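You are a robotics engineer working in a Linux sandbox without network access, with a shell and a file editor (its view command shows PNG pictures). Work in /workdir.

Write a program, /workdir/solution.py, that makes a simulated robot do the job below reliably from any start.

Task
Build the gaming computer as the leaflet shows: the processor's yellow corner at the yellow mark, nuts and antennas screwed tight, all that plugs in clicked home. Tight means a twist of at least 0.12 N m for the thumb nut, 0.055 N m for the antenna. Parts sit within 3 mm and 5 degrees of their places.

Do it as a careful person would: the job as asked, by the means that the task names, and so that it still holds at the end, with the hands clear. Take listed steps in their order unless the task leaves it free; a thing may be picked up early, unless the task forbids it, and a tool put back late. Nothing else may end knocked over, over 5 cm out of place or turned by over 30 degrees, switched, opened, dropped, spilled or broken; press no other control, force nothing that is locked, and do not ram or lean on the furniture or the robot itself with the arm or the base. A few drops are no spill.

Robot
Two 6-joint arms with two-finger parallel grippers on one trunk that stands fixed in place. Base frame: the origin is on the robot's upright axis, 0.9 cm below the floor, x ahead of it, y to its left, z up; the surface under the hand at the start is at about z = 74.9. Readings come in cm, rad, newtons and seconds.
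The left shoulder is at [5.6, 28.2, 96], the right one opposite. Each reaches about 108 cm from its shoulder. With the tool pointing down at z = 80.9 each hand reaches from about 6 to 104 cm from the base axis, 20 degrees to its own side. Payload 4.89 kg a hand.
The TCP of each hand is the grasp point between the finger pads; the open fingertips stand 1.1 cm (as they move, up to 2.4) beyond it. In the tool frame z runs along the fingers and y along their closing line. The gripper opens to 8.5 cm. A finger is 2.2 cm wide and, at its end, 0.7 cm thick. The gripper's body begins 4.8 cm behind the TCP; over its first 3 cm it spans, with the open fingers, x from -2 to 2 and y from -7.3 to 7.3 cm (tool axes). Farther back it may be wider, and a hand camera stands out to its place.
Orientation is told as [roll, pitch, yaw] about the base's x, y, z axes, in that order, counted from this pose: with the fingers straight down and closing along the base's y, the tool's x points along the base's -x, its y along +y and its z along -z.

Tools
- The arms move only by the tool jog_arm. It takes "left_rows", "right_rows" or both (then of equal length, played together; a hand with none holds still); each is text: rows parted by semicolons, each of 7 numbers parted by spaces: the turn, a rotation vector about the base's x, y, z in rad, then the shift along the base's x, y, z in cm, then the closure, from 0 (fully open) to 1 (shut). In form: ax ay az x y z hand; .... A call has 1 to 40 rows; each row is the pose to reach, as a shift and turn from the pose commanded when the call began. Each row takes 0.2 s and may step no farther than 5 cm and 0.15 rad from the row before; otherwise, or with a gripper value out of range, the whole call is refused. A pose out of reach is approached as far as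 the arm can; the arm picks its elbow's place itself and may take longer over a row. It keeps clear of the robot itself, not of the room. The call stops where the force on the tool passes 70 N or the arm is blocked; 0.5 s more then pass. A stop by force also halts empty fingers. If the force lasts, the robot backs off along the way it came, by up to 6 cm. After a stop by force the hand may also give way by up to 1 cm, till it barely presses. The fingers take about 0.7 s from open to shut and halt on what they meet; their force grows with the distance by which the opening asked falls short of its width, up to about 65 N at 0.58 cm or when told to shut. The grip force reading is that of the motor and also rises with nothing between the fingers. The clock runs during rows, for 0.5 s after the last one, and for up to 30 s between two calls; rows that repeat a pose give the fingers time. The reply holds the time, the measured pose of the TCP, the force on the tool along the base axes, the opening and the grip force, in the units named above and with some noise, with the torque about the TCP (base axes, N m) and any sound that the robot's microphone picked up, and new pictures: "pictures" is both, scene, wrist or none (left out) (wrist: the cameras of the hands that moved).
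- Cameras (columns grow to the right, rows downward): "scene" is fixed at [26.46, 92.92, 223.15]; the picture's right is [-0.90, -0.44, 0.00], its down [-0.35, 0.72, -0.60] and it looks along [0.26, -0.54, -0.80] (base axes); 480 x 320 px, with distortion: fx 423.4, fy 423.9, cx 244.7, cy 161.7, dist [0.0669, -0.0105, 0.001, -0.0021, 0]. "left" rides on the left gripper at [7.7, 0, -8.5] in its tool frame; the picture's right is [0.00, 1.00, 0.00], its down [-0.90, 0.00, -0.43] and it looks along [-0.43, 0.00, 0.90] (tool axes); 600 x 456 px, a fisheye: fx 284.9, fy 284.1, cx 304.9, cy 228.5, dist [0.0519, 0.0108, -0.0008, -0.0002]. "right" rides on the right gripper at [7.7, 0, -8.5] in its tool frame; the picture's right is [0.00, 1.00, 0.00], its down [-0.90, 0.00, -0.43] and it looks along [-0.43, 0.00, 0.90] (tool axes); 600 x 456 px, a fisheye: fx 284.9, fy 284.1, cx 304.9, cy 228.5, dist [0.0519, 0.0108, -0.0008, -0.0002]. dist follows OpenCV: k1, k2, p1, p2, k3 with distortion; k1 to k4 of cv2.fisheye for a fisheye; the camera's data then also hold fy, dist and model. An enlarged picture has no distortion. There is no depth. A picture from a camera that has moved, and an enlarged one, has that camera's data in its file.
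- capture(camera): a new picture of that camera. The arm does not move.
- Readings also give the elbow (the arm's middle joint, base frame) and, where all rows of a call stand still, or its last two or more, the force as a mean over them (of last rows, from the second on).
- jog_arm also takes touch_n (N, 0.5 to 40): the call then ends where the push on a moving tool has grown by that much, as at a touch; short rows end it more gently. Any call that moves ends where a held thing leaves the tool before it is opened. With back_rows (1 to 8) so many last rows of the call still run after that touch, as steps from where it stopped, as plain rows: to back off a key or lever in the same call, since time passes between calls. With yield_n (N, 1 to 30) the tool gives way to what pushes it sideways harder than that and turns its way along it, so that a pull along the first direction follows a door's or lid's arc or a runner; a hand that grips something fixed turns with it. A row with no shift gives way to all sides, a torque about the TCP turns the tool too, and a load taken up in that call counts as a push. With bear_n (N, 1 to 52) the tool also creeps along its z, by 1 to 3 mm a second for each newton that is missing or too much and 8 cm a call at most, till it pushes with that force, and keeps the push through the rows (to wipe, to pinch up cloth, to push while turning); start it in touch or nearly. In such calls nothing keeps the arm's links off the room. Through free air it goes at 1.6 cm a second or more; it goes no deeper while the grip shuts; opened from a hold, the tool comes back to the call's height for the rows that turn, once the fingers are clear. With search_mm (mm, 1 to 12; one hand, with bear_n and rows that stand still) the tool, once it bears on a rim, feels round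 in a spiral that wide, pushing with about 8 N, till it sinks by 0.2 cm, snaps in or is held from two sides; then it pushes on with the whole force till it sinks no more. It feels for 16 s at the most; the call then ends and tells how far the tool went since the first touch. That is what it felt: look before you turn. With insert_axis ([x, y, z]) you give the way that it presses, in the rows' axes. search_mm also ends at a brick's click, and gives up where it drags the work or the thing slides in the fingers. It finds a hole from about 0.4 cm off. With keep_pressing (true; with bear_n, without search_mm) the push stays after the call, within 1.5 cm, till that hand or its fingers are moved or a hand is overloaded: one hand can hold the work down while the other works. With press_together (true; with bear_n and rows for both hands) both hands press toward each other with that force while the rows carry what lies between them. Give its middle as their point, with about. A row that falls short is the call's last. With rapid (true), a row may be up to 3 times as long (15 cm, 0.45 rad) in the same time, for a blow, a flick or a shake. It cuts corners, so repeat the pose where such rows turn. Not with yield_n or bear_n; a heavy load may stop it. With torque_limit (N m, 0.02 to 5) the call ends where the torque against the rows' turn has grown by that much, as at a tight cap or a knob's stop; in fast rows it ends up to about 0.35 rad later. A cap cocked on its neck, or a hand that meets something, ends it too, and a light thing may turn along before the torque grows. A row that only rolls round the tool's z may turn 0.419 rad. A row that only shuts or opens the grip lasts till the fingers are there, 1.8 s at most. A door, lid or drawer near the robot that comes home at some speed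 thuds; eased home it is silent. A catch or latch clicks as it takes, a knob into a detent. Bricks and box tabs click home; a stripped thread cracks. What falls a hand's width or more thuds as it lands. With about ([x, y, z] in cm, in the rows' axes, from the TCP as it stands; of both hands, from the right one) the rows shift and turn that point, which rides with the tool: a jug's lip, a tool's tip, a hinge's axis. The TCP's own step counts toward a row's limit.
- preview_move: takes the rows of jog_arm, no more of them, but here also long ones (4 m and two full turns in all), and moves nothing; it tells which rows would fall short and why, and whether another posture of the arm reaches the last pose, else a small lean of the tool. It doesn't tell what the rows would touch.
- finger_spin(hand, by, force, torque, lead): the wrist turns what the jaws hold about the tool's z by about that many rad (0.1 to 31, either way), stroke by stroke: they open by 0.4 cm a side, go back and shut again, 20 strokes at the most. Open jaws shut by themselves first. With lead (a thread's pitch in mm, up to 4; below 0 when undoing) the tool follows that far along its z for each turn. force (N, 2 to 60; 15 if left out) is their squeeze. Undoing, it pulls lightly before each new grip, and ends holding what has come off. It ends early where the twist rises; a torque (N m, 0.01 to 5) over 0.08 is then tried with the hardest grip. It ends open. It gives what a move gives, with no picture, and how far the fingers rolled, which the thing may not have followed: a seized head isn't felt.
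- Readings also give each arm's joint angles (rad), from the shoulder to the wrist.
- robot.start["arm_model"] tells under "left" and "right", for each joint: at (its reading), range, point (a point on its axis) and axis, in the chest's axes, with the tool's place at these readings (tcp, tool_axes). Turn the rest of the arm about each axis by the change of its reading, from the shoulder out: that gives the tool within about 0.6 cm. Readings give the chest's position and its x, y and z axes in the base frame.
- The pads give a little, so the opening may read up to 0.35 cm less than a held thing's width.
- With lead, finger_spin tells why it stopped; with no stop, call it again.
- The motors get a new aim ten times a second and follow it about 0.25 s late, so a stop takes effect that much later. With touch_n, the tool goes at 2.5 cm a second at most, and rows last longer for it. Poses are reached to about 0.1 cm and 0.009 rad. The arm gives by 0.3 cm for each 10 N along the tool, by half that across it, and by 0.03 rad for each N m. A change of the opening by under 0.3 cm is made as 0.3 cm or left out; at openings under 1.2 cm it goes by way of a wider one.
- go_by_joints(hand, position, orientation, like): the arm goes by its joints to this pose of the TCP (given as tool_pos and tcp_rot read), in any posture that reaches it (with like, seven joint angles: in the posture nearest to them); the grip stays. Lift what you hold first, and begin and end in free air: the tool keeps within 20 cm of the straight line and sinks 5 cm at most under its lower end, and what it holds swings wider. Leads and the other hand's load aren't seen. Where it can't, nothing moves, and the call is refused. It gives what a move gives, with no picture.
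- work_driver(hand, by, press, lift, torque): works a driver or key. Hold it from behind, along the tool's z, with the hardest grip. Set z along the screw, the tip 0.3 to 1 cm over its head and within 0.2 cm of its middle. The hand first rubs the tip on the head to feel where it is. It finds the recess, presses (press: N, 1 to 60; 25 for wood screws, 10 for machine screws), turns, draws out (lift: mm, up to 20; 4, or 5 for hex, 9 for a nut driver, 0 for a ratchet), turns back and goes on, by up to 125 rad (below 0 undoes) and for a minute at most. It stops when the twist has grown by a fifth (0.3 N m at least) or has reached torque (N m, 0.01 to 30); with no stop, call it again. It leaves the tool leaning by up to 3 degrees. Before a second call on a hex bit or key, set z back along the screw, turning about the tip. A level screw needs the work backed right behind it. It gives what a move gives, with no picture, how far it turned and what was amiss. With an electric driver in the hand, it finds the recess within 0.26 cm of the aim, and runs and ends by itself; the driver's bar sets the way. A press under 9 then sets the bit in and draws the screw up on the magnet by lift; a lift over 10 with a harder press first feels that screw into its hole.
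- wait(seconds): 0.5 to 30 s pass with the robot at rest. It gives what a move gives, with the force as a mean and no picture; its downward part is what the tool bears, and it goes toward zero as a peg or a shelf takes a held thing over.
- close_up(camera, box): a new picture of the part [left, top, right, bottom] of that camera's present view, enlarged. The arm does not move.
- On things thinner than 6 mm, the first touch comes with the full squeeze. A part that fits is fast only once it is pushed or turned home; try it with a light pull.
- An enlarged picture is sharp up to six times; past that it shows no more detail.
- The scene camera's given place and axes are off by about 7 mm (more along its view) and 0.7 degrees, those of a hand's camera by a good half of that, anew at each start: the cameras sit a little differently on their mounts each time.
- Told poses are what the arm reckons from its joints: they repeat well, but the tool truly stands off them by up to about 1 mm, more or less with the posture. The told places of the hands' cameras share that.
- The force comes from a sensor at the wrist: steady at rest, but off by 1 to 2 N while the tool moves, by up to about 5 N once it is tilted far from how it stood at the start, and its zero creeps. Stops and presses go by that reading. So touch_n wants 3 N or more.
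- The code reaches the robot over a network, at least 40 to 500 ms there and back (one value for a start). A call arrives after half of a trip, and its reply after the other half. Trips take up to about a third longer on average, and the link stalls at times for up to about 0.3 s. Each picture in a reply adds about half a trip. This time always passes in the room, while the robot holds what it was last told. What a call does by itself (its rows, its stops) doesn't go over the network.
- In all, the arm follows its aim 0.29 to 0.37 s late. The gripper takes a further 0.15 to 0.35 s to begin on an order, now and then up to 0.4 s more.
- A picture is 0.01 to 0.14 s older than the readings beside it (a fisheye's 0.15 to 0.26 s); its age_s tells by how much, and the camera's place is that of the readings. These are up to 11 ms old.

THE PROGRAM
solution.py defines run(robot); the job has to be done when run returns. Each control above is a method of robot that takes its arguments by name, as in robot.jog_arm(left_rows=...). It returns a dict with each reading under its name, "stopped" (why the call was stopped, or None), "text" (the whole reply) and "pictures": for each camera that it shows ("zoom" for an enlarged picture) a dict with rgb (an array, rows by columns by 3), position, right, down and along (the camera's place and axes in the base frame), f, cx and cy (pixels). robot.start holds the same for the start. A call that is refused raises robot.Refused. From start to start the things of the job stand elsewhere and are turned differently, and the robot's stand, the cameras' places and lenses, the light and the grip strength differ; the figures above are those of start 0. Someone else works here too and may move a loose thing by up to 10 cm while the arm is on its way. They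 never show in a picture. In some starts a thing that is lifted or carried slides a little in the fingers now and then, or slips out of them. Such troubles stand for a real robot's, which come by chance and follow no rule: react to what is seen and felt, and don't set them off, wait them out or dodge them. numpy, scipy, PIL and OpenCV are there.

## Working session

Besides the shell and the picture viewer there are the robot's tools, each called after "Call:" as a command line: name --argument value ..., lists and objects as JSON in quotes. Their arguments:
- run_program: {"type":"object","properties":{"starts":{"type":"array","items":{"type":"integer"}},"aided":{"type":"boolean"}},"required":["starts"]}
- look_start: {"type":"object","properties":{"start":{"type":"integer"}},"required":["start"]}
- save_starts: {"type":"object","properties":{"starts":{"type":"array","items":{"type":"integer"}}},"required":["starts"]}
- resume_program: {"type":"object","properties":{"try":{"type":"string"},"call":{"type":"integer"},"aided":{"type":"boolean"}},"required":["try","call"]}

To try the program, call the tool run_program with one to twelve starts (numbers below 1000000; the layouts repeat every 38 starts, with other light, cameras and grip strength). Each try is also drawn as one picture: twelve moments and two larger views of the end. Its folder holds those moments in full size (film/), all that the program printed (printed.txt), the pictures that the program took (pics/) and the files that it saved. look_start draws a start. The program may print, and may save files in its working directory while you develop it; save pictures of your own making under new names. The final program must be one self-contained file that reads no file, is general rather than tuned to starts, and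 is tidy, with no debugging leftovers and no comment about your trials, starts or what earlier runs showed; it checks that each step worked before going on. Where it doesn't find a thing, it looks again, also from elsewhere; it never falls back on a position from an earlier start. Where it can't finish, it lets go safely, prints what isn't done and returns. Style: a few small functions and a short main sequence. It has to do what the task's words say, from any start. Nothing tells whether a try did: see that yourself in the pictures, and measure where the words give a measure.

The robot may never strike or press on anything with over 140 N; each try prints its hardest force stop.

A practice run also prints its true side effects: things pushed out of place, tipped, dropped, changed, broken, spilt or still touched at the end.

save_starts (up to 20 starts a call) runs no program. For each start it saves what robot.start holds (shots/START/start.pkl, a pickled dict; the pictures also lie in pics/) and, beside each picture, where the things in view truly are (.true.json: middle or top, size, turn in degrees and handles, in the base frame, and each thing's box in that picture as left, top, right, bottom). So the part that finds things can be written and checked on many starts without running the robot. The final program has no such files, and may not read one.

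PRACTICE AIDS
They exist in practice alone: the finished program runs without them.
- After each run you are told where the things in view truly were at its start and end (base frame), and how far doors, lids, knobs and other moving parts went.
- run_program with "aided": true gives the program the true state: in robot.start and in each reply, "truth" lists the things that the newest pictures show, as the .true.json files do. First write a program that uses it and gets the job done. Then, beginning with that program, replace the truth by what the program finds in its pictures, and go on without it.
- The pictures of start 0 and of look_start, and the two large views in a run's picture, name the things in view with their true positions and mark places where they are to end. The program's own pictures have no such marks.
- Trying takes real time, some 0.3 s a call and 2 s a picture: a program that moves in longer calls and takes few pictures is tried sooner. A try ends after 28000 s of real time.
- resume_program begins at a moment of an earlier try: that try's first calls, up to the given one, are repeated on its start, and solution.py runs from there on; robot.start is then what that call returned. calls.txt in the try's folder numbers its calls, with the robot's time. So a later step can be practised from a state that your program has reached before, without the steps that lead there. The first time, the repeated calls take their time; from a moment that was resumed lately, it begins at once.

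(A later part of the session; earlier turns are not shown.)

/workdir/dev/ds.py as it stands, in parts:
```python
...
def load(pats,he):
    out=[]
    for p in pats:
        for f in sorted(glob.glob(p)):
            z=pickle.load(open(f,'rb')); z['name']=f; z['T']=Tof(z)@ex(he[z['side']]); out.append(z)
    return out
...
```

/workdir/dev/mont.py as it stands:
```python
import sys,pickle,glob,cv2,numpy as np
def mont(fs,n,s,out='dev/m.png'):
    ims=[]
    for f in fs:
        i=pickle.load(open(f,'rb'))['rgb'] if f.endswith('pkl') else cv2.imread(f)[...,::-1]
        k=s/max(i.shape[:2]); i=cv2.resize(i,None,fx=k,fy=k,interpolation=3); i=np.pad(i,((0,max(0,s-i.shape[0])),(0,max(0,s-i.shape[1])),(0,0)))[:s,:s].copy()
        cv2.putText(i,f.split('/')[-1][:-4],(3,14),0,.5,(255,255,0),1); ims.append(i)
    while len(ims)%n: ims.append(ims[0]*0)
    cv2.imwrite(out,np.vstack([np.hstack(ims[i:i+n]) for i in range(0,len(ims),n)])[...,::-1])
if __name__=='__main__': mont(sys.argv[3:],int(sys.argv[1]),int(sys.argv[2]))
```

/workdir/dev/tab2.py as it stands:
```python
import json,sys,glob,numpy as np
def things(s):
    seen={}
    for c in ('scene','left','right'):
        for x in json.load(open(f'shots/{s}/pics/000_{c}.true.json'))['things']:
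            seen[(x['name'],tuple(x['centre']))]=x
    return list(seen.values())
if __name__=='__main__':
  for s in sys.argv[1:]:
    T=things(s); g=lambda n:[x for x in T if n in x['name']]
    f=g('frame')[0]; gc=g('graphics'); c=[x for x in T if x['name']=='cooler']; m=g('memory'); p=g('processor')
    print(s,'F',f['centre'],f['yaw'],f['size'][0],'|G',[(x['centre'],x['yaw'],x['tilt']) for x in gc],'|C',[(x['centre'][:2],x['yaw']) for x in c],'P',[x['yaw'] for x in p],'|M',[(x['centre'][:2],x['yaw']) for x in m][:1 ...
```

View /workdir/dev/mA.png

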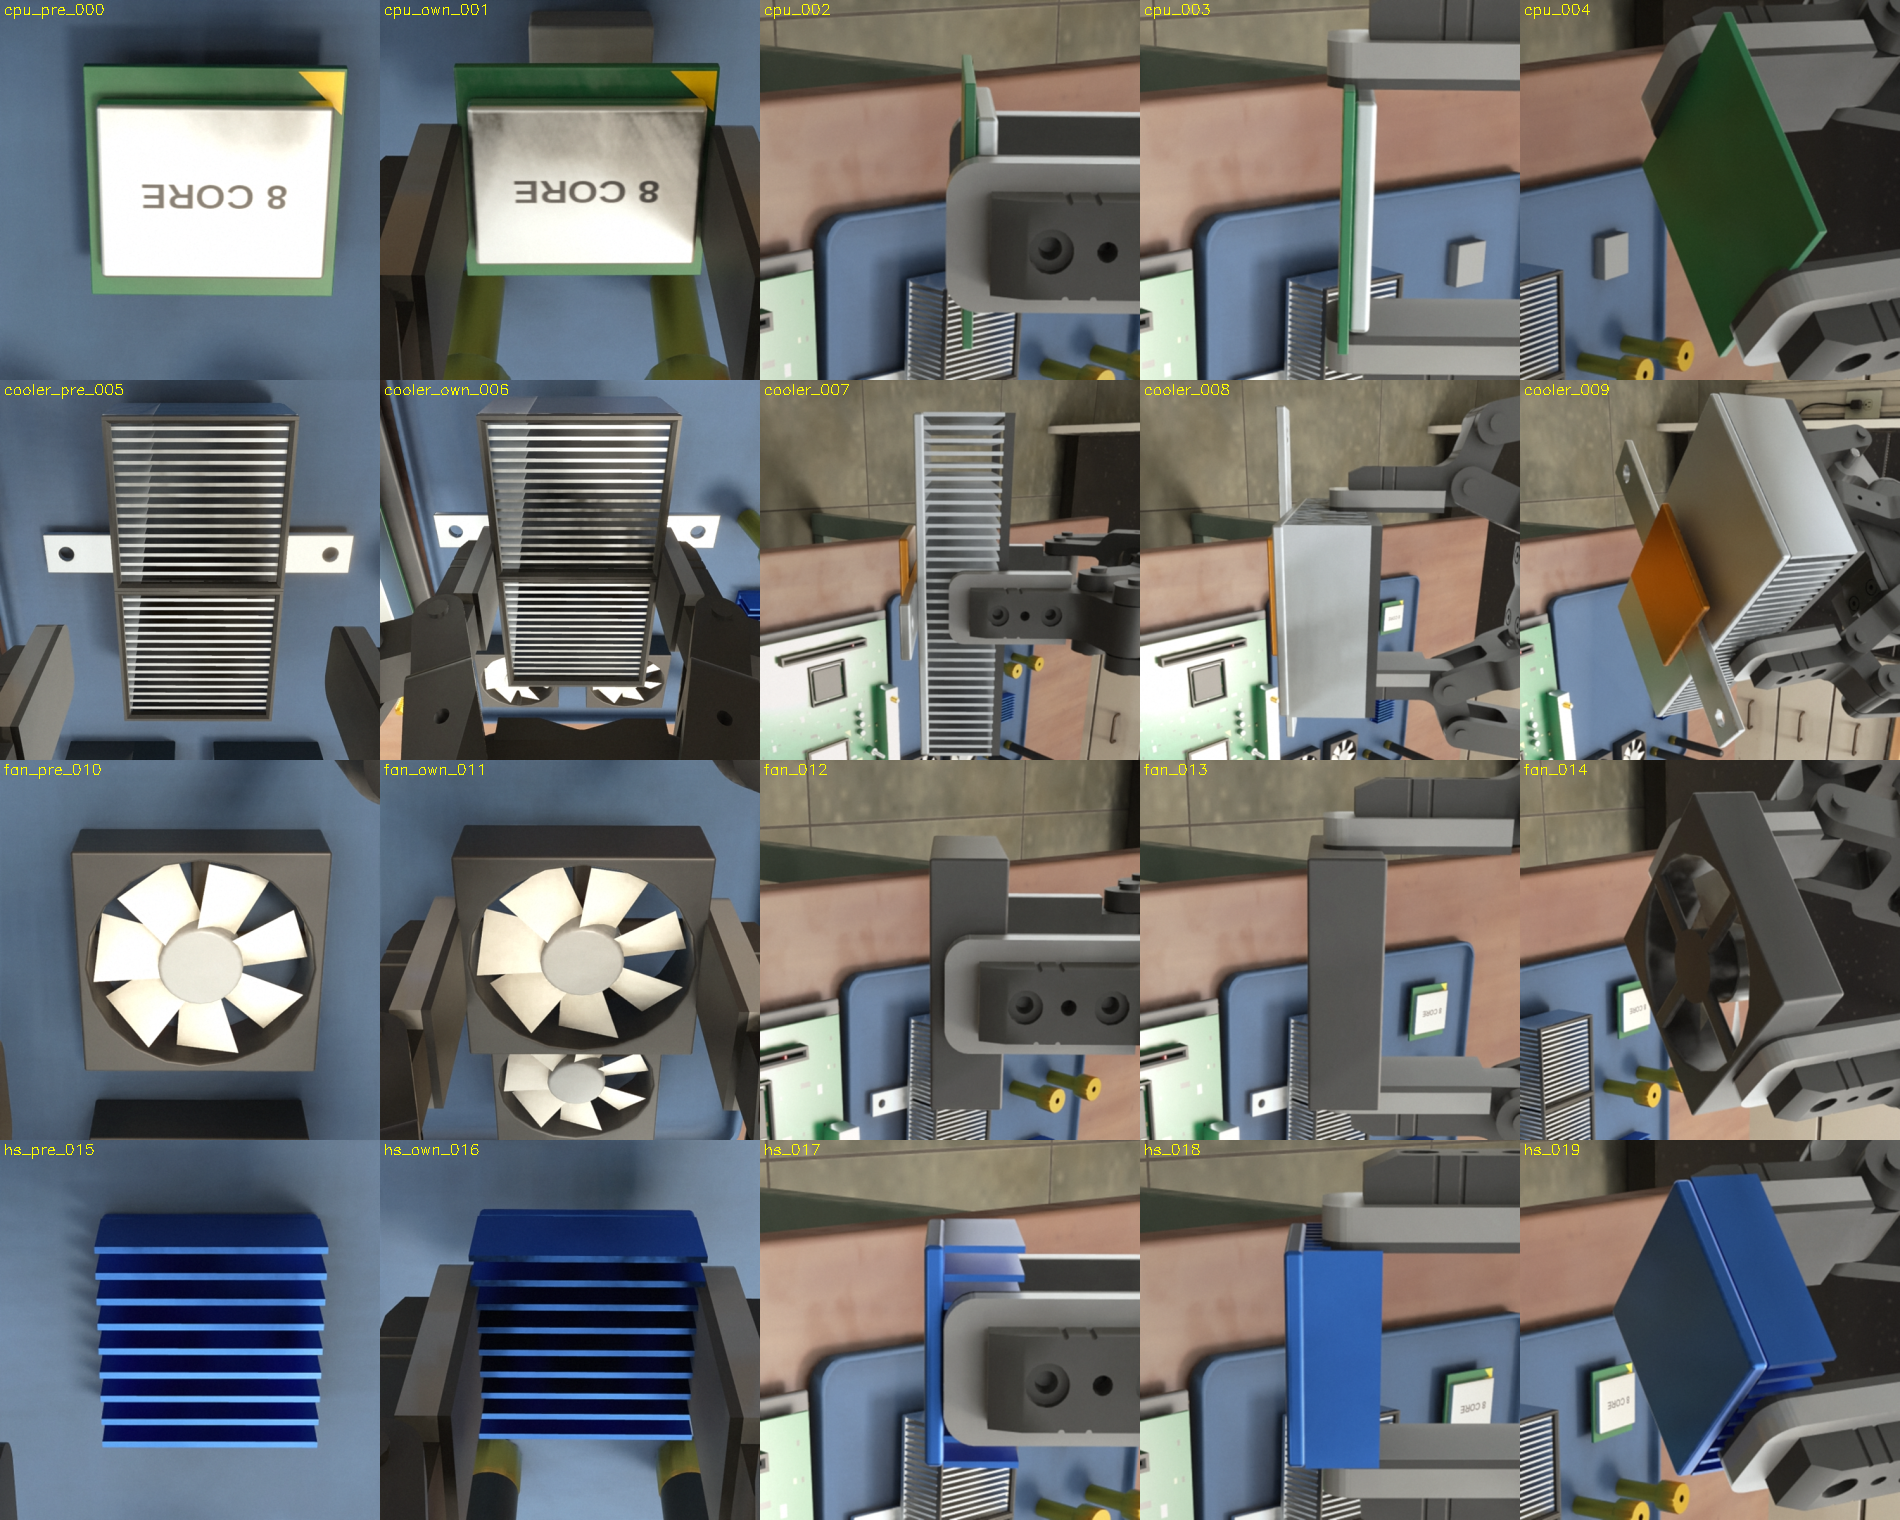

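View /workdir/dev/mB.png

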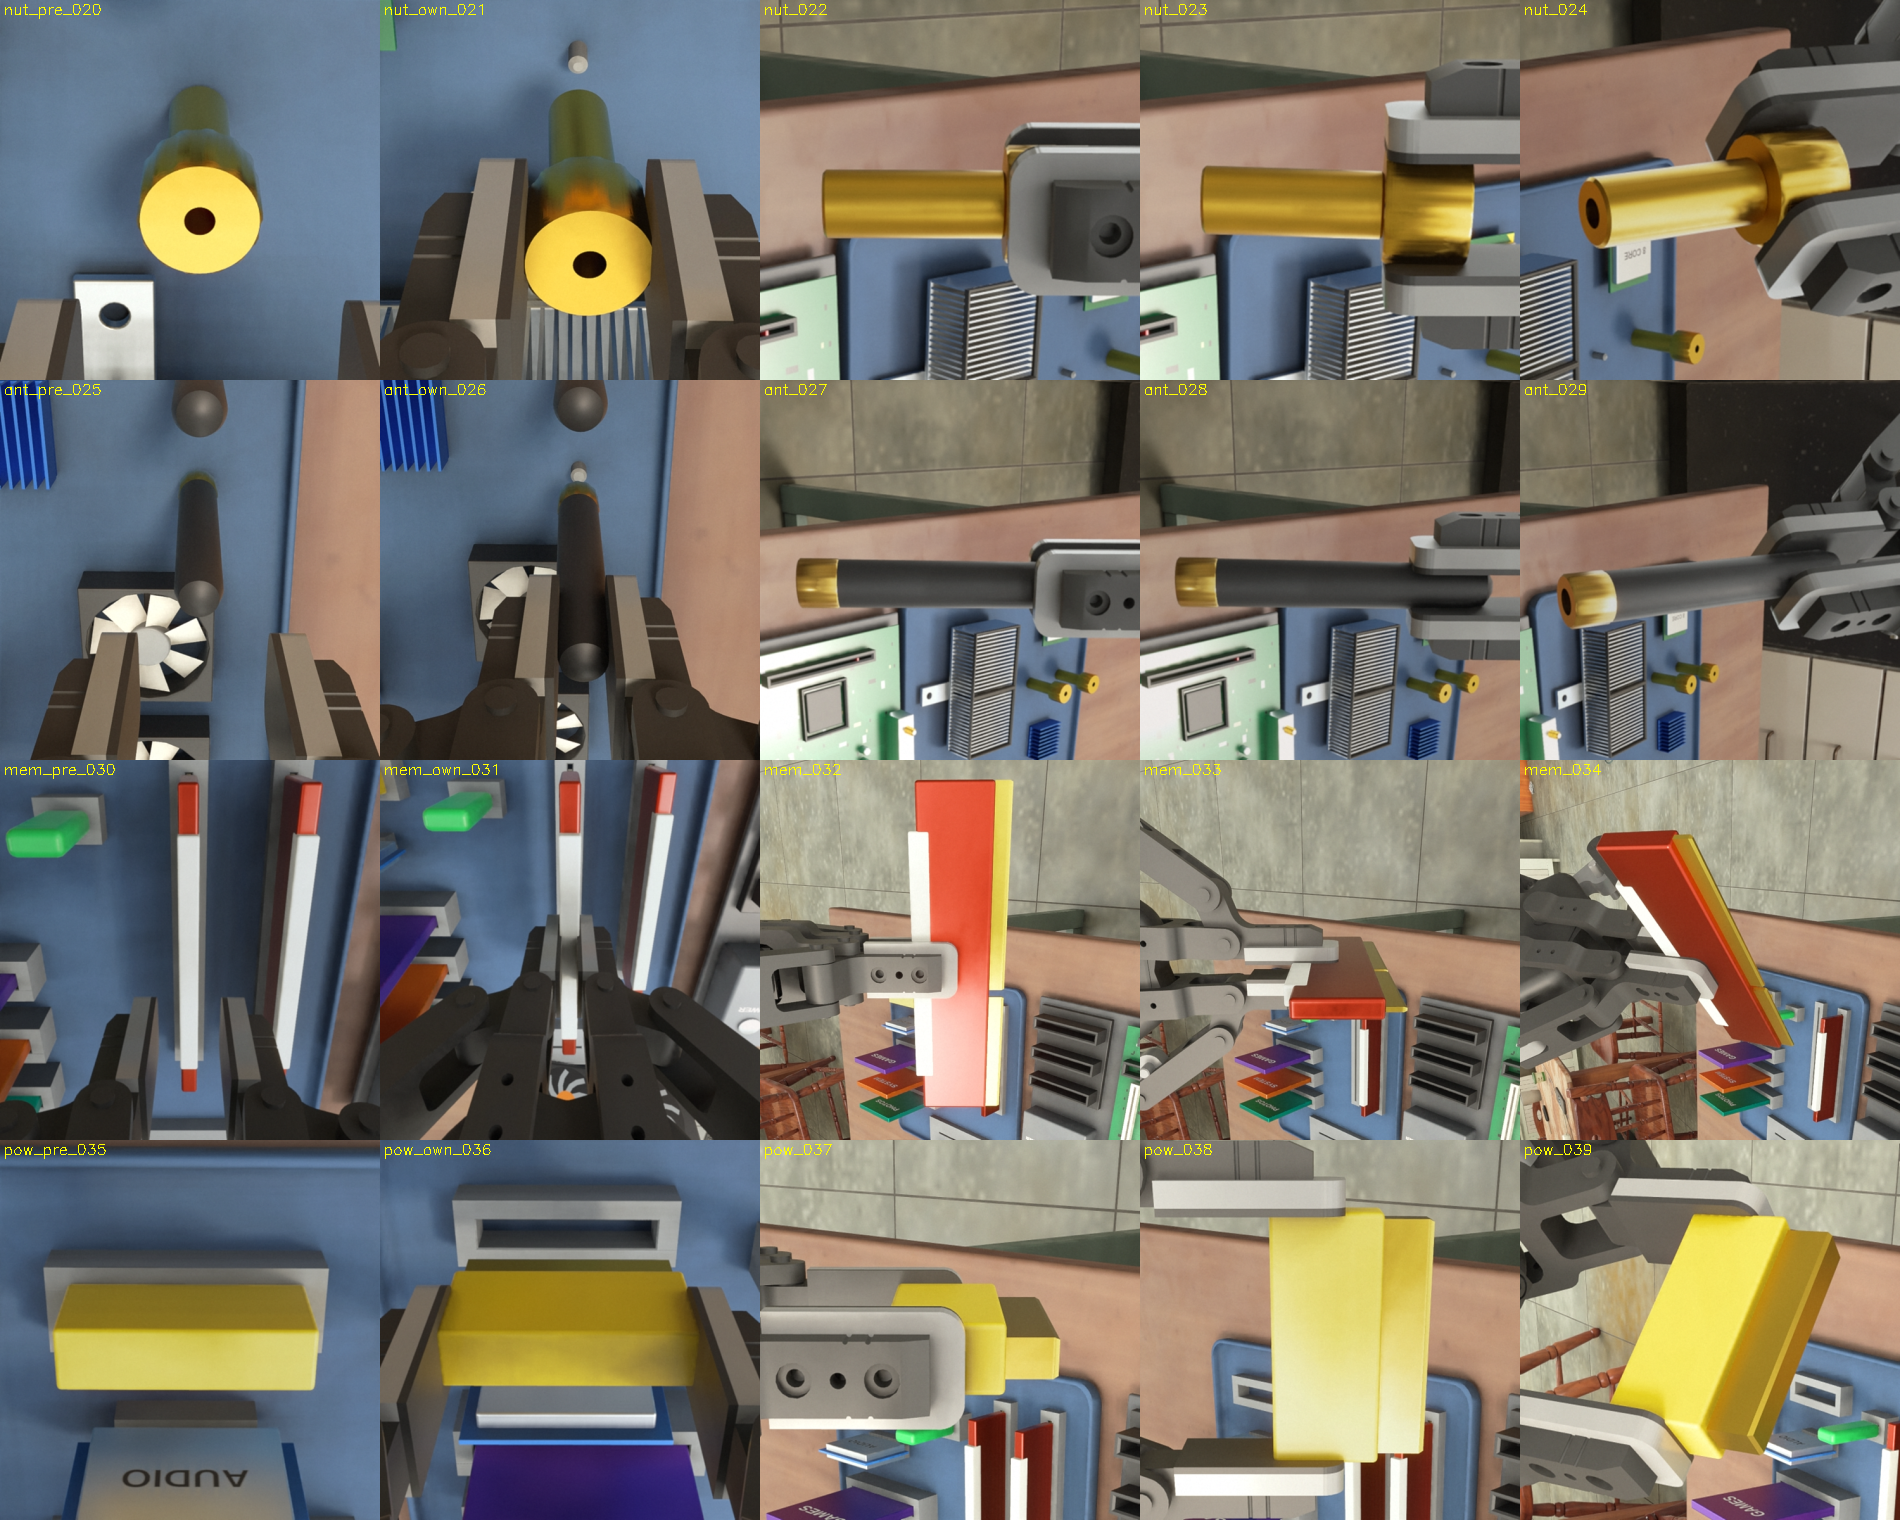

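View /workdir/dev/mC.png

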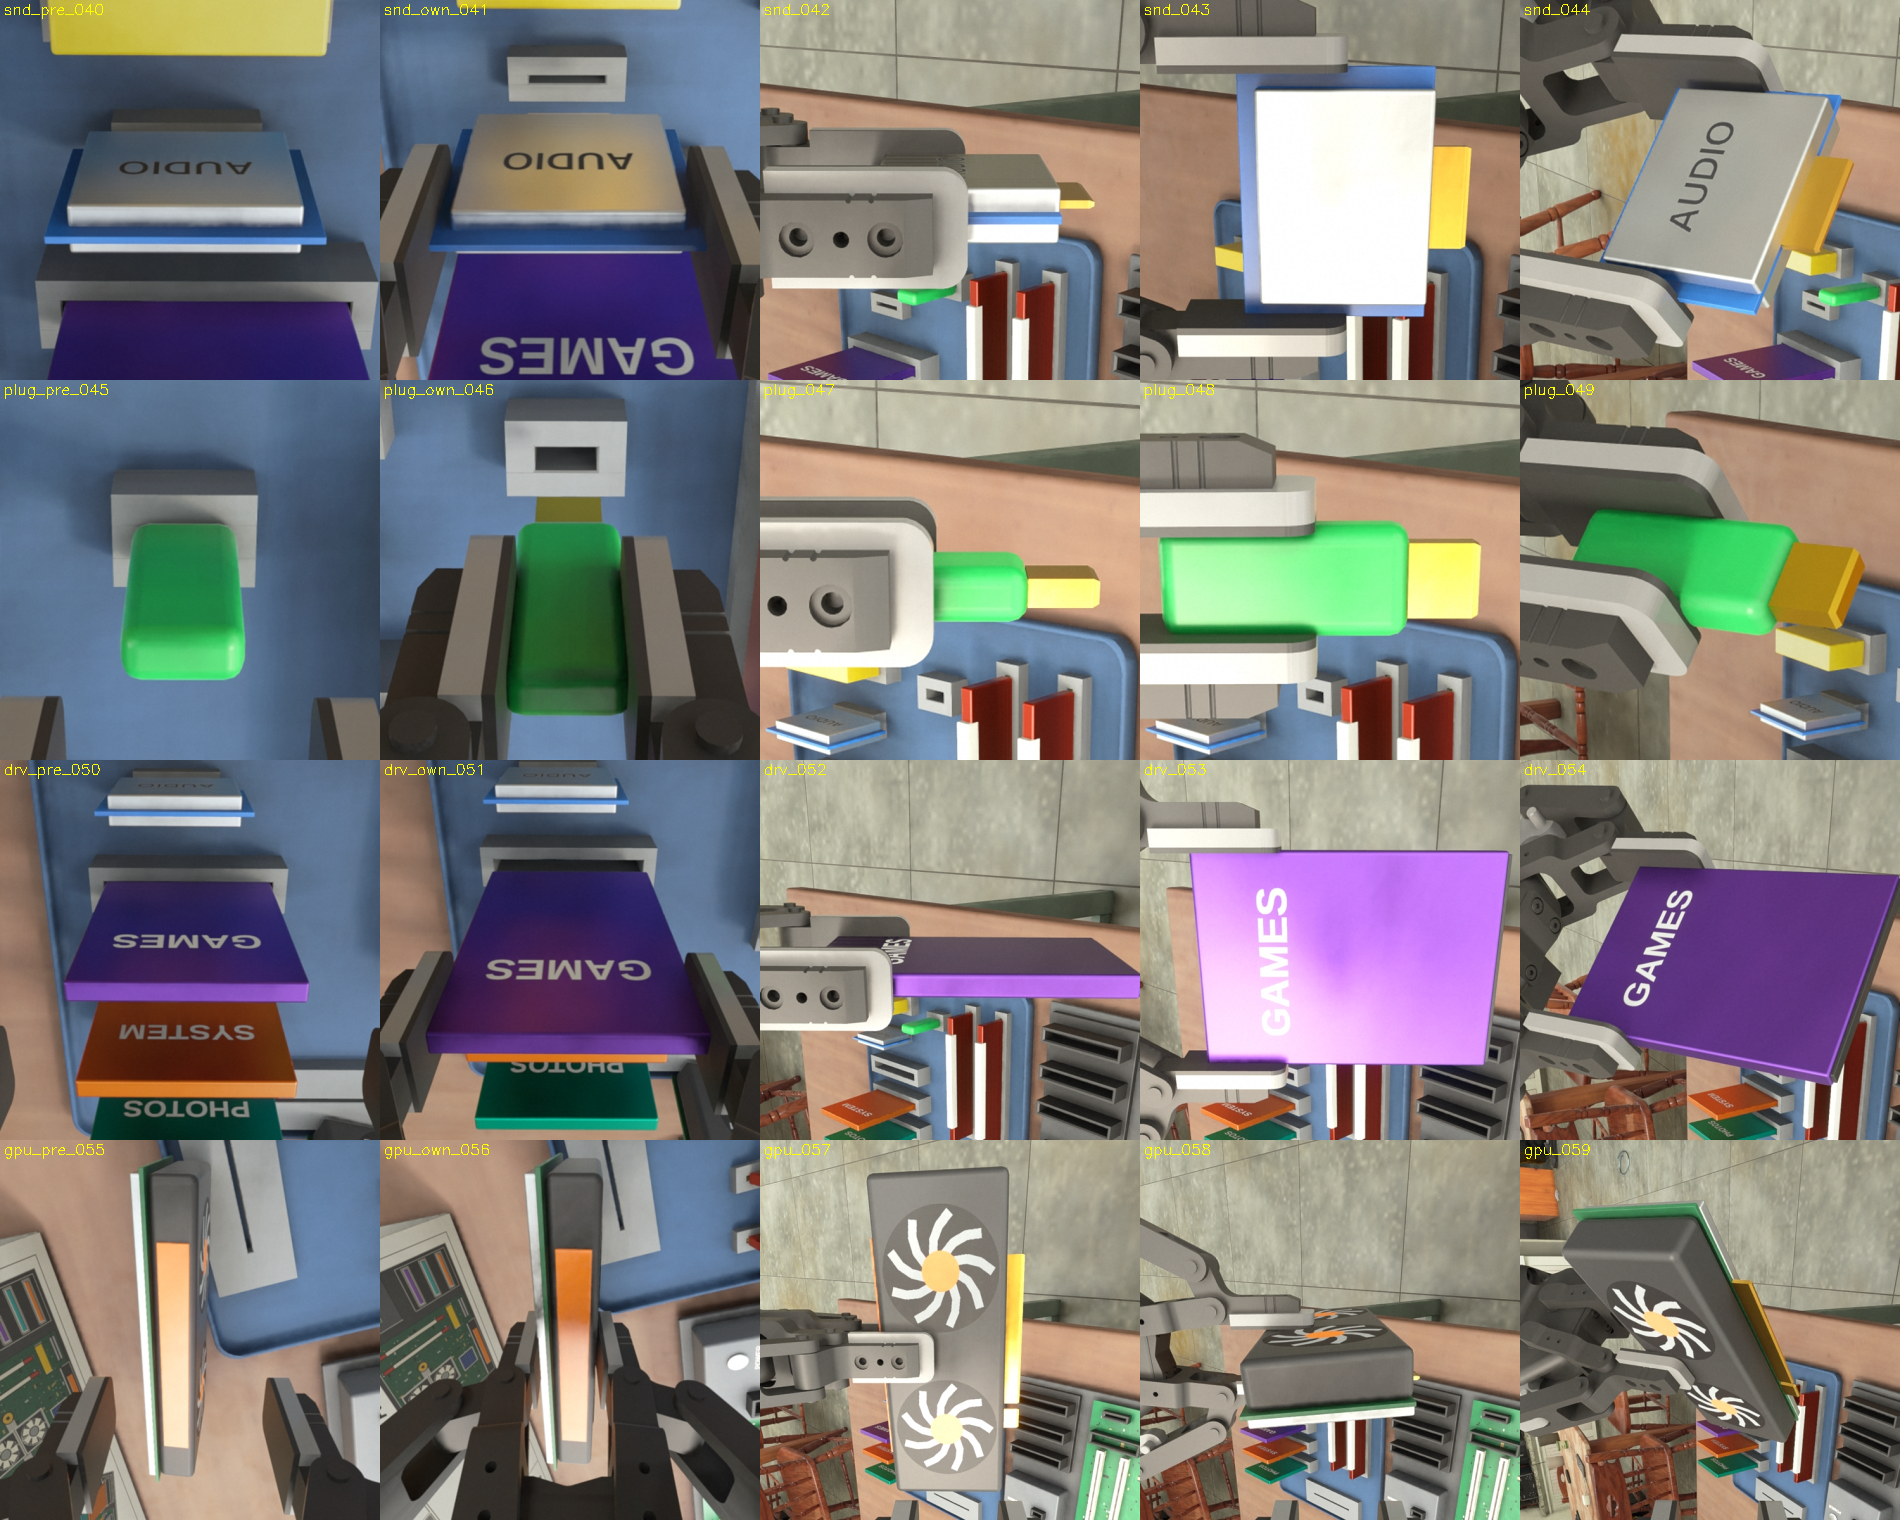

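View /workdir/dev/leaf.png

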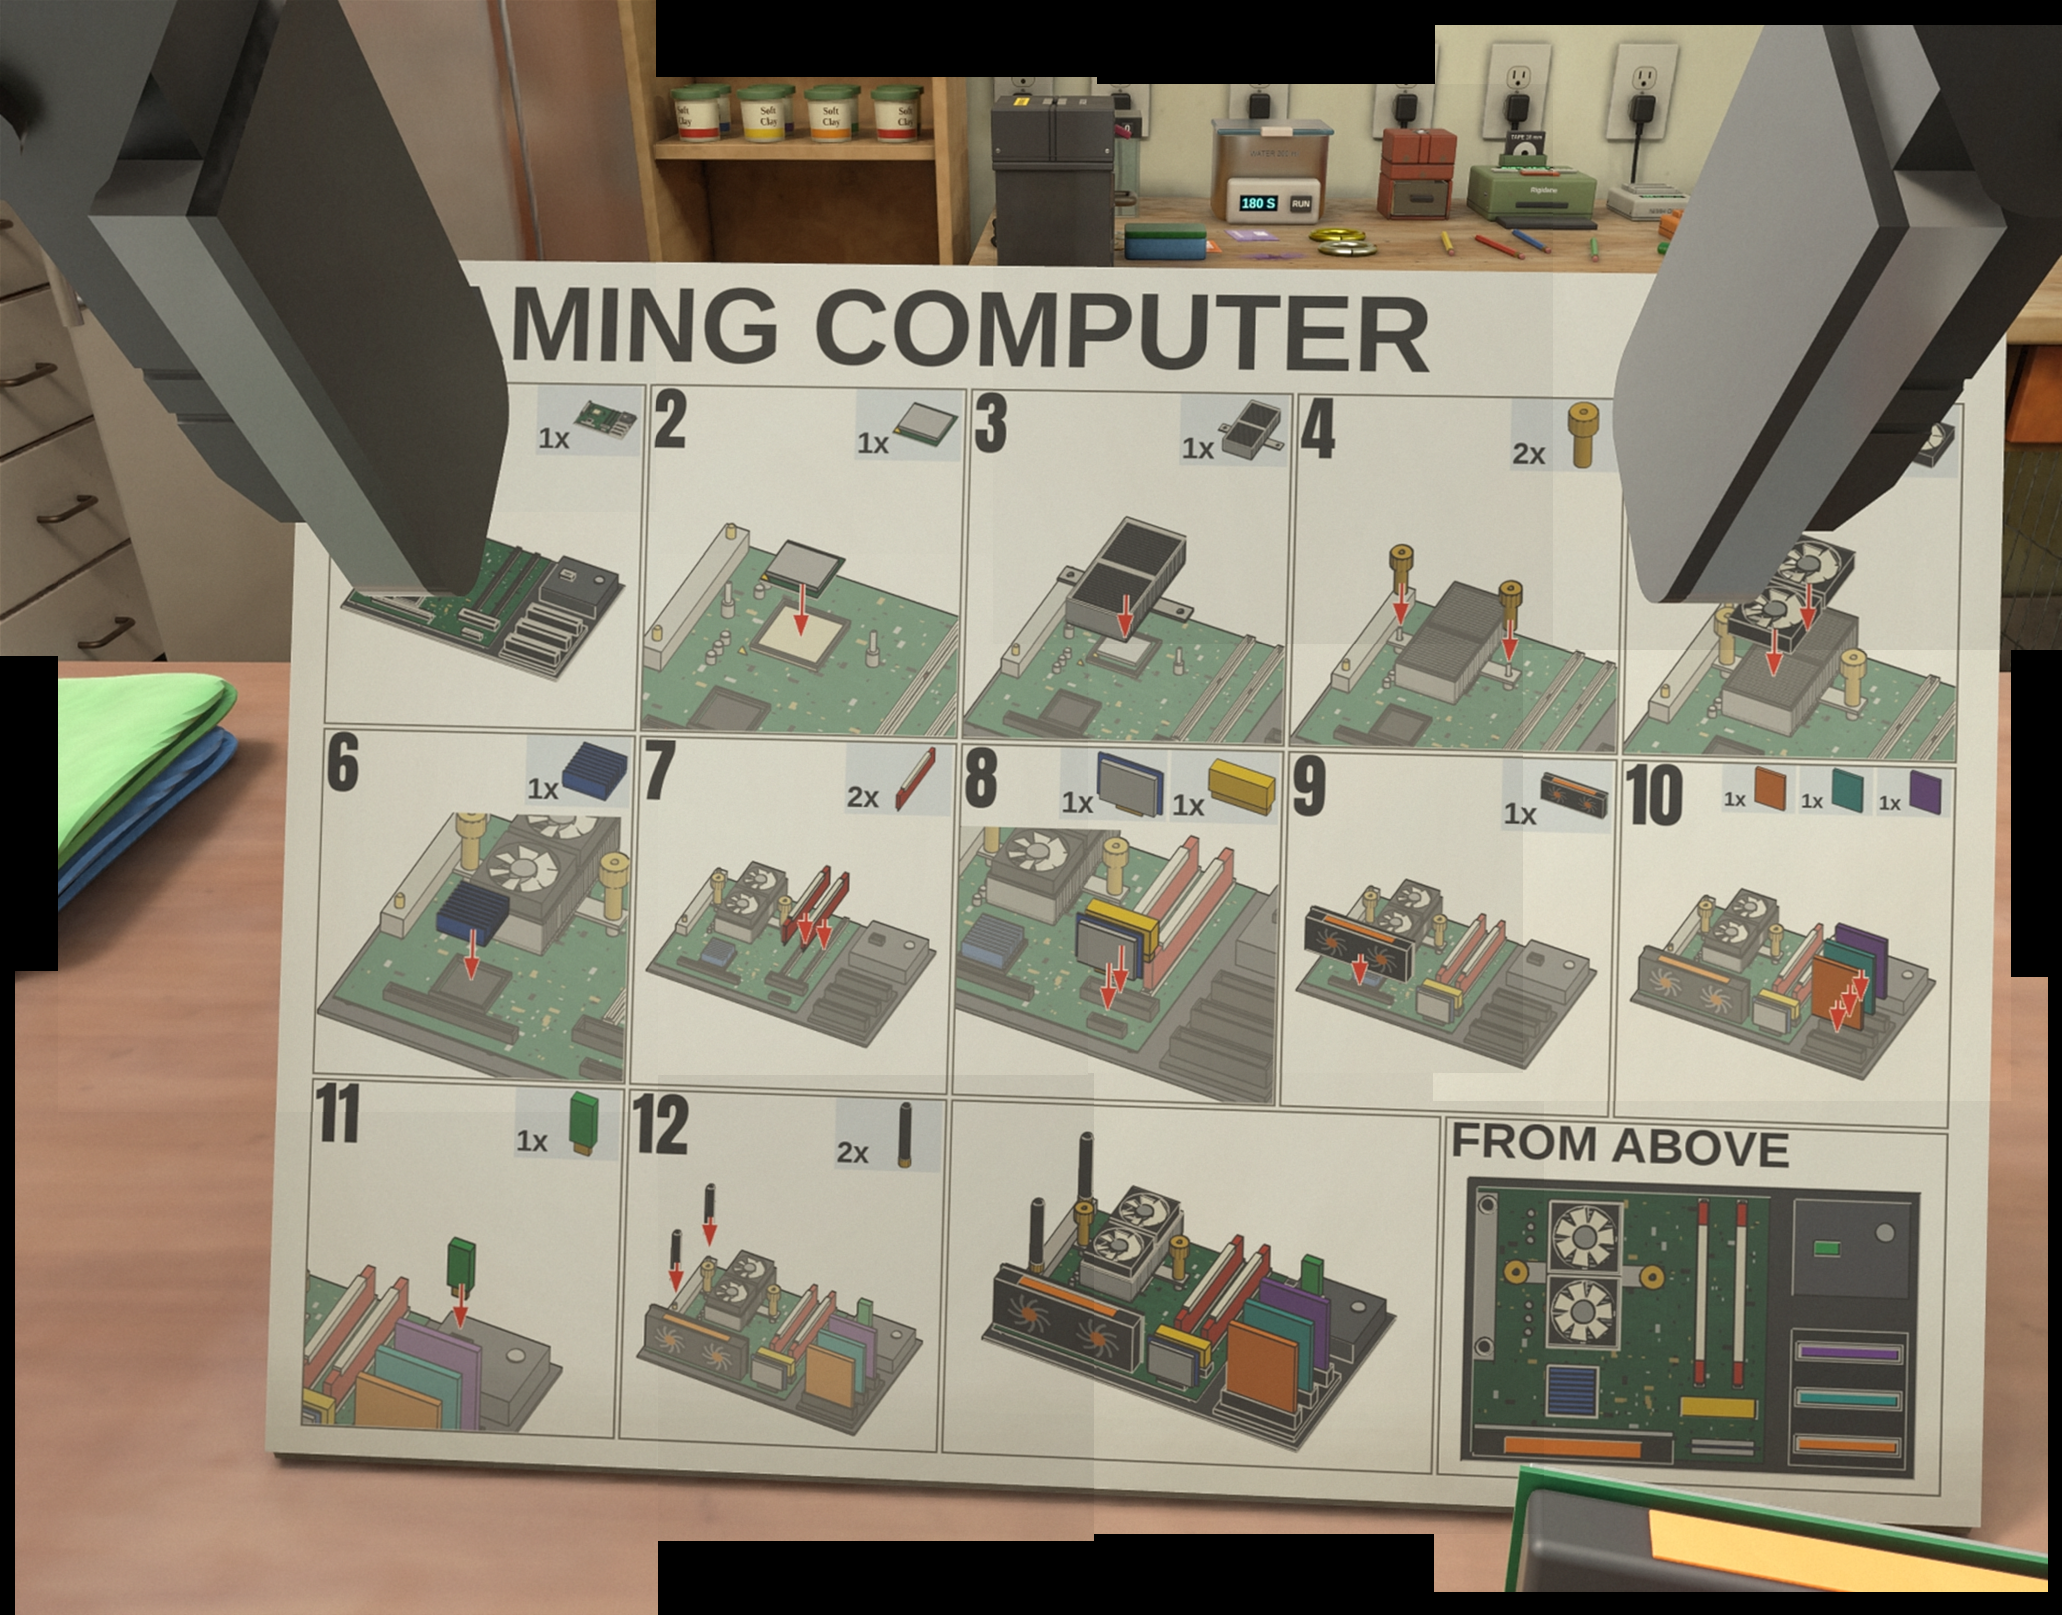

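```bash
cd /workdir; cat dev/a2.py; python dev/tab2.py $(seq 0 25) | cut -c1-260; cat shots/0/pics/000_scene.true.json | head -c 2500
```

```text
import sys,pickle,numpy as np,cv2
sys.path.insert(0,'dev')
from tab2 import things
def proj(p,X):
    d=X-p['position']; x,y,z=d@p['right'],d@p['down'],d@p['along']
    if p.get('model')=='fisheye':
        r=np.hypot(x,y)+1e-9; t=np.arctan2(r,z); k=p['dist']; td=t*(1+k[0]*t**2+k[1]*t**4+k[2]*t**6+k[3]*t**8)
        return p['cx']+p['f']*td*x/r,p['cy']+p['fy']*td*y/r
    x,y=x/z,y/z; k=p['dist']; r2=x*x+y*y; s=1+k[0]*r2+k[1]*r2*r2
    return p['cx']+p['f']*(x*s+2*k[2]*x*y+k[3]*(r2+2*x*x)),p['cy']+p['fy']*(y*s+k[2]*(r2+2*y*y)+2*k[3]*x*y)
S=3.2
tiles=[]
for s in map(int,sys.argv[1:]):
    st=pickle.load(open(f'shots/{s}/start.pkl','rb')); T=things(s); z=[x for x in T if 'frame' in x['name']][0]['foot_top_z'][0]
    xs=np.arange(130,50,-1/S); ys=np.arange(72,-72,-1/S)
    X=np.stack([*np.meshgrid(xs,ys,indexing='ij'),np.full((len(xs),len(ys)),z+0.3)],-1)
    u,v=proj(st['pictures']['scene'],X); im=cv2.remap(st['pictures']['scene']['rgb'],u.astype('f'),v.astype('f'),1)
    for sg in(1,-1): cv2.circle(im,(int((72-42*sg)*S),int((130-6)*S)),int(92*S),(255,0,0),1)
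    cv2.putText(im,str(s),(5,20),0,0.7,(255,255,0),2); tiles.append(im)
while len(tiles)%4: tiles.append(tiles[0]*0)
cv2.imwrite('dev/m.png',np.vstack([np.hstack(tiles[i:i+4]) for i in range(0,len(tiles),4)])[...,::-1])
0 F [77.7, 2.2, 77.2] -90.0 32.8 |G [([95.2, -20.1, 78.5], -104.0, 7)] |C [([75.4, 27.0], -92.0)] P [-93.0] |M [([76.6, -19.7], -88.0)] ['purple drive'] [] 16
1 F [84.4, 2.6, 76.6] -77.0 32.3 |G [([101.8, -25.6, 76.7], -82.0, 84)] |C [([76.8, 28.7], -81.0)] P [-81.0] |M [([84.3, -21.0], -82.0)] ['purple drive'] [] 16
2 F [78.0, -15.2, 75.8] 63.0 30.5 |G [([87.1, -47.6, 77.3], -98.0, 0)] |C [([77.1, 12.6], -96.0)] P [-96.0] |M [([75.5, -39.3], -98.0)] ['purple drive'] [] 16
3 F [78.2, 1.3, 75.8] 6.0 32.4 |G [([96.4, -30.9, 74.6], 94.0, 90)] |C [([75.5, 27.5], -92.0)] P [-92.0] |M [([74.8, -24.0], -91.0)] ['purple drive'] [] 16
4 F [80.8, 4.0, 75.6] 5.0 31.4 |G [([107.9, -30.7, 74.5], 80.0, 90)] |C [([74.5, 29.8], -86.0)] P [-86.0] |M [([86.1, -17.8], -90.0)] ['purple drive'] [] 16
5 F [81.8, 3.2, 75.3] 177.0 32.8 |G [([93.8, -22.6, 76.9], -89.0, 0)] |C [([75.5, 34.7], -93.0)] P [-93.0] |M [([80.0, -15.8], -89.0)] ['purple drive'] [] 16
6 F [87.7, 15.9, 75.6] -155.0 31.0 |G [([106.8, -7.6, 75.2], -77.0, 75)] |C [([78.3, 40.5], -80.0)] P [-80.0] |M [([88.4, -10.3], -74.0)] ['purple drive'] [] 16
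7 F [74.7, 20.0, 75.5] 134.0 33.0 |G [([101.7, -12.1, 74.3], -83.0, 90)] |C [([67.0, 48.6], -86.0)] P [-86.0] |M [([77.2, -2.8], -80.0)] ['purple drive'] [] 16
8 F [76.7, -1.7, 76.5] -152.0 31.6 |G [([92.4, -37.3, 75.4], 84.0, 90)] |C [([76.0, 26.1], -103.0)] P [-103.0] |M [([71.7, -26.8], -96.0)] ['purple drive'] [] 16
9 F [82.9, -2.4, 76.1] -3.0 32.2 |G [([97.8, -29.7, 77.4], -110.0, 6)] |C [([77.1, 27.1], -92.0)] P [-92.0] |M [([79.0, -19.3], -88.0)] ['purple drive'] [] 16
10 F [77.0, 5.5, 77.4] -74.0 33.9 |G [([105.9, -23.1, 76.2], 98.0, 90)] |C [([68.2, 32.7], -79.0)] P [-79.0] |M [([79.4, -17.8], -78.0)] ['purple drive'] [] 16
11 F [78.0, -3.3, 75.8] 3.0 31.6 |G [([96.6, -29.4, 74.7], 95.0, 90)] |C [([70.9, 29.7], -91.0)] P [-91.0] |M [([74.3, -21.2], -89.0)] ['purple drive'] [] 16
12 F [83.0, 5.9, 77.0] 23.0 34.6 |G [([106.6, -19.7, 76.6], 16.0, 91)] |C [([71.4, 33.9], -85.0)] P [-85.0] |M [([82.2, -14.8], -80.0)] ['purple drive'] [] 16
13 F [83.2, -11.9, 76.9] -82.0 32.8 |G [([100.5, -45.3, 75.8], -98.0, 90)] |C [([76.1, 18.8], -97.0)] P [-97.0] |M [([74.6, -34.9], -89.0)] ['purple drive'] [] 16
14 F [78.6, 25.3, 75.6] 0.0 30.6 |G [([101.4, -0.4, 74.6], 106.0, 90)] |C [([68.5, 51.2], -82.0)] P [-82.0] |M [([81.3, -1.4], -77.0)] ['purple drive'] [] 16
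15 F [82.6, 4.1, 75.4] -84.0 31.2 |G [([102.2, -24.6, 74.3], 96.0, 90)] |C [([74.9, 30.8], -80.0)] P [-80.0] |M [([80.2, -18.6], -84.0)] ['purple drive'] [] 16
16 F [82.1, 1.7, 76.8] -88.0 34.1 |G [([95.4, -36.5, 75.6], -100.0, 90)] |C [([72.7, 28.8], -88.0)] P [-88.0] |M [([75.7, -23.9], -102.0)] ['purple drive'] [] 16
17 F [81.6, 6.9, 75.4] -158.0 31.0 |G [([108.5, -27.9, 74.4], 84.0, 90)] |C [([70.7, 30.3], -77.0)] P [-77.0] |M [([83.5, -21.2], -73.0)] ['purple drive'] [] 16
18 F [84.1, 1.2, 76.1] -141.0 33.9 |G [([96.9, -30.0, 77.7], -88.0, 0)] |C [([79.9, 28.1], -88.0)] P [-88.0] |M [([82.5, -23.2], -88.0)] ['purple drive'] [] 16
19 F [82.1, 9.8, 76.4] 24.0 30.8 |G [([104.7, -20.0, 75.3], 87.0, 90)] |C [([73.5, 35.7], -87.0)] P [-87.0] |M [([81.8, -11.7], -82.0)] ['purple drive'] [] 16
20 F [77.6, -4.2, 77.0] 17.0 31.2 |G [([94.7, -35.0, 75.9], -110.0, 90)] |C [([70.8, 29.3], -87.0)] P [-87.0] |M [([74.5, -23.5], -97.0)] ['purple drive'] [] 16
21 F [89.0, -7.7, 76.7] 71.0 30.5 |G [([97.2, -37.9, 75.7], 96.0, 90)] |C [([83.0, 21.2], -101.0)] P [-101.0] |M [([75.3, -30.6], -98.0)] ['purple drive'] [] 16
22 F [76.6, 8.9, 77.0] -70.0 31.7 |G [([104.8, -11.7, 75.9], -49.0, 90)] |C [([70.0, 35.0], -76.0)] P [-76.0] |M [([81.2, -15.7], -64.0)] ['purple drive'] [] 16
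23 F [78.5, 2.5, 77.2] 90.0 31.8 |G [([103.0, -17.9, 76.1], 113.0, 90)] |C [([71.7, 31.0], -87.0)] P [-87.0] |M [([82.2, -20.1], -79.0)] ['purple drive'] [] 16
24 F [81.2, -8.6, 75.5] 76.0 33.3 |G [([88.5, -49.3, 75.0], -102.0, 76)] |C [([80.8, 19.8], -105.0)] P [-105.0] |M [([72.0, -29.1], -102.0)] ['purple drive'] [] 16
25 F [82.0, -16.1, 76.3] 77.0 34.6 |G [([86.6, -53.9, 77.6], -85.0, 6)] |C [([80.0, 13.2], -102.0)] P [-102.0] |M [([70.1, -35.4], -102.0)] ['purple drive'] [] 16
{"time_s": 0.0, "things": [{"name": "computer frame", "centre": [77.7, 2.2, 77.2], "size": [32.8, 20.9, 4.6], "yaw": -90.0, "tilt": 0, "foot_top_z": [74.9, 79.5], "box": [193, 130, 272, 206]}, {"name": "processor", "centre": [71.6, 38.6, 76.4], "size": [4.0, 4.0, 0.5], "yaw": -93.0, "tilt": 0, "foot_top_z": [76.1, 76.6], "box": [197, 236, 212, 250]}, {"name": "cooler", "centre": [75.4, 27.0, 77.0], "size": [11.5, 10.9, 3.5], "yaw": -92.0, "tilt": 0, "foot_top_z": [75.3, 78.8], "box": [194, 200, 226, 228]}, {"name": "thumb nut", "centre": [77.4, 40.4, 77.5], "size": [1.9, 1.9, 4.4], "yaw": -93.0, "tilt": 0, "foot_top_z": [75.3, 79.7], "box": [185, 234, 190, 243]}, {"name": "cooler fan", "centre": [88.0, 29.7, 76.1], "size": [5.0, 5.0, 1.5], "yaw": -92.0, "tilt": 0, "foot_top_z": [75.3, 76.8], "box": [171, 200, 188, 216]}, {"name": "antenna", "centre": [90.3, 39.9, 79.6], "size": [1.4, 1.4, 8.7], "yaw": -93.0, "tilt": 0, "foot_top_z": [75.3, 84.0], "box": [155, 215, 163, 229]}, {"name": "thumb nut", "centre": [77.2, 35.9, 77.5], "size": [1.9, 1.9, 4.4], "yaw": -93.0, "tilt": 0, "foot_top_z": [75.3, 79.7], "box": [192, 224, 196, 233]}, {"name": "cooler fan", "centre": [87.7, 22.9, 76.1], "size": [5.0, 5.0, 1.5], "yaw": -92.0, "tilt": 0, "foot_top_z": [75.3, 76.8], "box": [180, 187, 197, 203]}, {"name":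 "antenna", "centre": [90.2, 35.4, 79.6], "size": [1.4, 1.4, 8.7], "yaw": -93.0, "tilt": 0, "foot_top_z": [75.3, 84.0], "box": [163, 206, 169, 220]}, {"name": "small heat sink", "centre": [83.8, 37.8, 76.1], "size": [3.4, 3.4, 1.5], "yaw": -93.0, "tilt": 0, "foot_top_z": [75.3, 76.8], "box": [171, 222, 184, 234]}, {"name": "memory stick", "centre": [76.6, -19.7, 77.3], "size": [0.7, 13.2, 3.9], "yaw": -88.0, "tilt": 0, "foot_top_z": [75.4, 79.2], "box": [245, 123, 273, 137]}, {"name": "memory stick", "centre": [76.7, -23.6, 77.3], "size": [0.7, 13.2, 3.9], "yaw": -88.0, "tilt": 0, "foot_top_z": [75.4, 79.2], "box": [249, 117, 276, 131]}, {"name": "power module", "centre": [71.0, -35.4, 77.0], "size": [5.3, 1.4, 3.4], "yaw": -88.0, "tilt": 0, "foot_top_z": [75.4, 78.7], "box": [280, 105, 287, 116]}, {"name": "sound card", "centre": [74.8, -35.3, 77.8], "size": [5.4, 1.1, 5.0], "yaw": -88.0, "tilt": 0, "foot_top_z": [75.4, 80.3], "box": [274, 100, 279, 114]}, {"name": "graphics card", "centre": [95.2, -20.1, 78.5], "size": [14.9, 2.3, 6.8], "yaw": -104.0, "tilt": 7, "foot_top_z": [74.7, 82.3], "box": [209, 99, 235, 121]}, {"name": "purple drive", "centre": [78.8, 
```

```bash
cd /workdir; python dev/mont.py 3 640 shots/0/pics/000_scene.png shots/0/pics/000_left.png shots/0/pics/000_right.png shots/7/pics/000_scene.png shots/7/pics/000_left.png shots/7/pics/000_right.png; python - <<'E'
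import pickle
s=pickle.load(open('shots/0/start.pkl','rb'))
print(s.keys()); print(s['arm_model']); print({k:(v if k!='rgb' else v.shape) for k,v in s['pictures']['left'].items()})
E
```

```text
dict_keys(['stopped', 'text', 'clock', 'left_tool_pos', 'left_tcp_rot', 'left_force', 'left_wrist_torque', 'left_gripper_width', 'left_finger_force', 'left_joint angles', 'left_elbow', 'right_tool_pos', 'right_tcp_rot', 'right_force', 'right_wrist_torque', 'right_gripper_width', 'right_finger_force', 'right_joint angles', 'right_elbow', 'chest position', 'chest axes', 'pictures', 'arm_model'])
{'left': {'at': [0.02548, 0.38711, 0.00017, 1.41668, 1.80484, 1.5708, 0.02653], 'range': [[-2.96706, 2.96706], [-1.65806, 1.95477], [0.0, 0.0], [0.03491, 2.86234], [-1.15192, 4.76475], [-2.96706, 2.96706], [-3.05433, 3.05433]], 'point': [[6.0, 42.0, 0.0], [5.65, 28.2, 0.0], [5.65, 28.2, 0.0], [22.02, 40.89, 39.35], [60.15, 39.92, 30.3], [59.83, 27.22, 30.3], [69.83, 26.97, 20.31]], 'axis': [[0.0, 0.0, -1.0], [0.0255, 0.9997, 0.0], [0.0, 0.0, 0.0], [0.0255, 0.9997, 0.0], [-0.0255, -0.9997, 0.0], [0.9997, -0.0255, 0.0009], [-0.0009, 0.0001, 1.0]], 'slides': [False, False, False, False, False, False, False], 'tcp': [69.84, 26.96, 6.1], 'tool_axes': [[-1.0, -0.001, -0.0009], [-0.001, 1.0, -0.0001], [0.0009, -0.0001, -1.0]]}, 'right': {'at': [0.04765, 0.20228, 0.0, 1.49191, 1.69349, 1.57045, 0.04765], 'range': [[-2.96706, 2.96706], [-1.65806, 1.95477], [0.0, 0.0], [0.03491, 2.86234], [-1.15192, 4.76475], [-2.96706, 2.96706], [-3.05433, 3.05433]], 'point': [[6.0, -42.0, 0.0], [5.34, -28.22, 0.0], [5.34, -28.22, 0.0], [14.5, -40.89, 41.63], [53.35, -39.04, 36.81], [52.75, -26.36, 36.81], [62.73, -25.88, 26.81]], 'axis': [[0.0, 0.0, 1.0], [-0.0476, 0.9989, 0.0], [0.0, 0.0, 0.0], [-0.0476, 0.9989,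 0.0], [0.0476, -0.9989, 0.0], [-0.9989, -0.0476, 0.0006], [-0.0006, 0.0003, -1.0]], 'slides': [False, False, False, False, False, False, False], 'tcp': [62.72, -25.87, 12.6], 'tool_axes': [[-1.0, 0.0001, 0.0006], [0.0001, 1.0, 0.0003], [-0.0006, 0.0003, -1.0]]}}
{'position': array([ 62.02,  26.98, 110.48]), 'right': array([-1.3e-03,  1.0e+00,  7.0e-04]), 'down': array([9.015e-01, 8.000e-04, 4.327e-01]), 'along': array([ 0.4327,  0.0012, -0.9015]), 'f': 284.9, 'cx': 304.9, 'cy': 228.5, 'fy': 284.1, 'dist': array([ 0.0519,  0.0108, -0.0008, -0.0002]), 'model': 'fisheye', 'age_s': 0.232, 'rgb': (456, 600, 3)}
```

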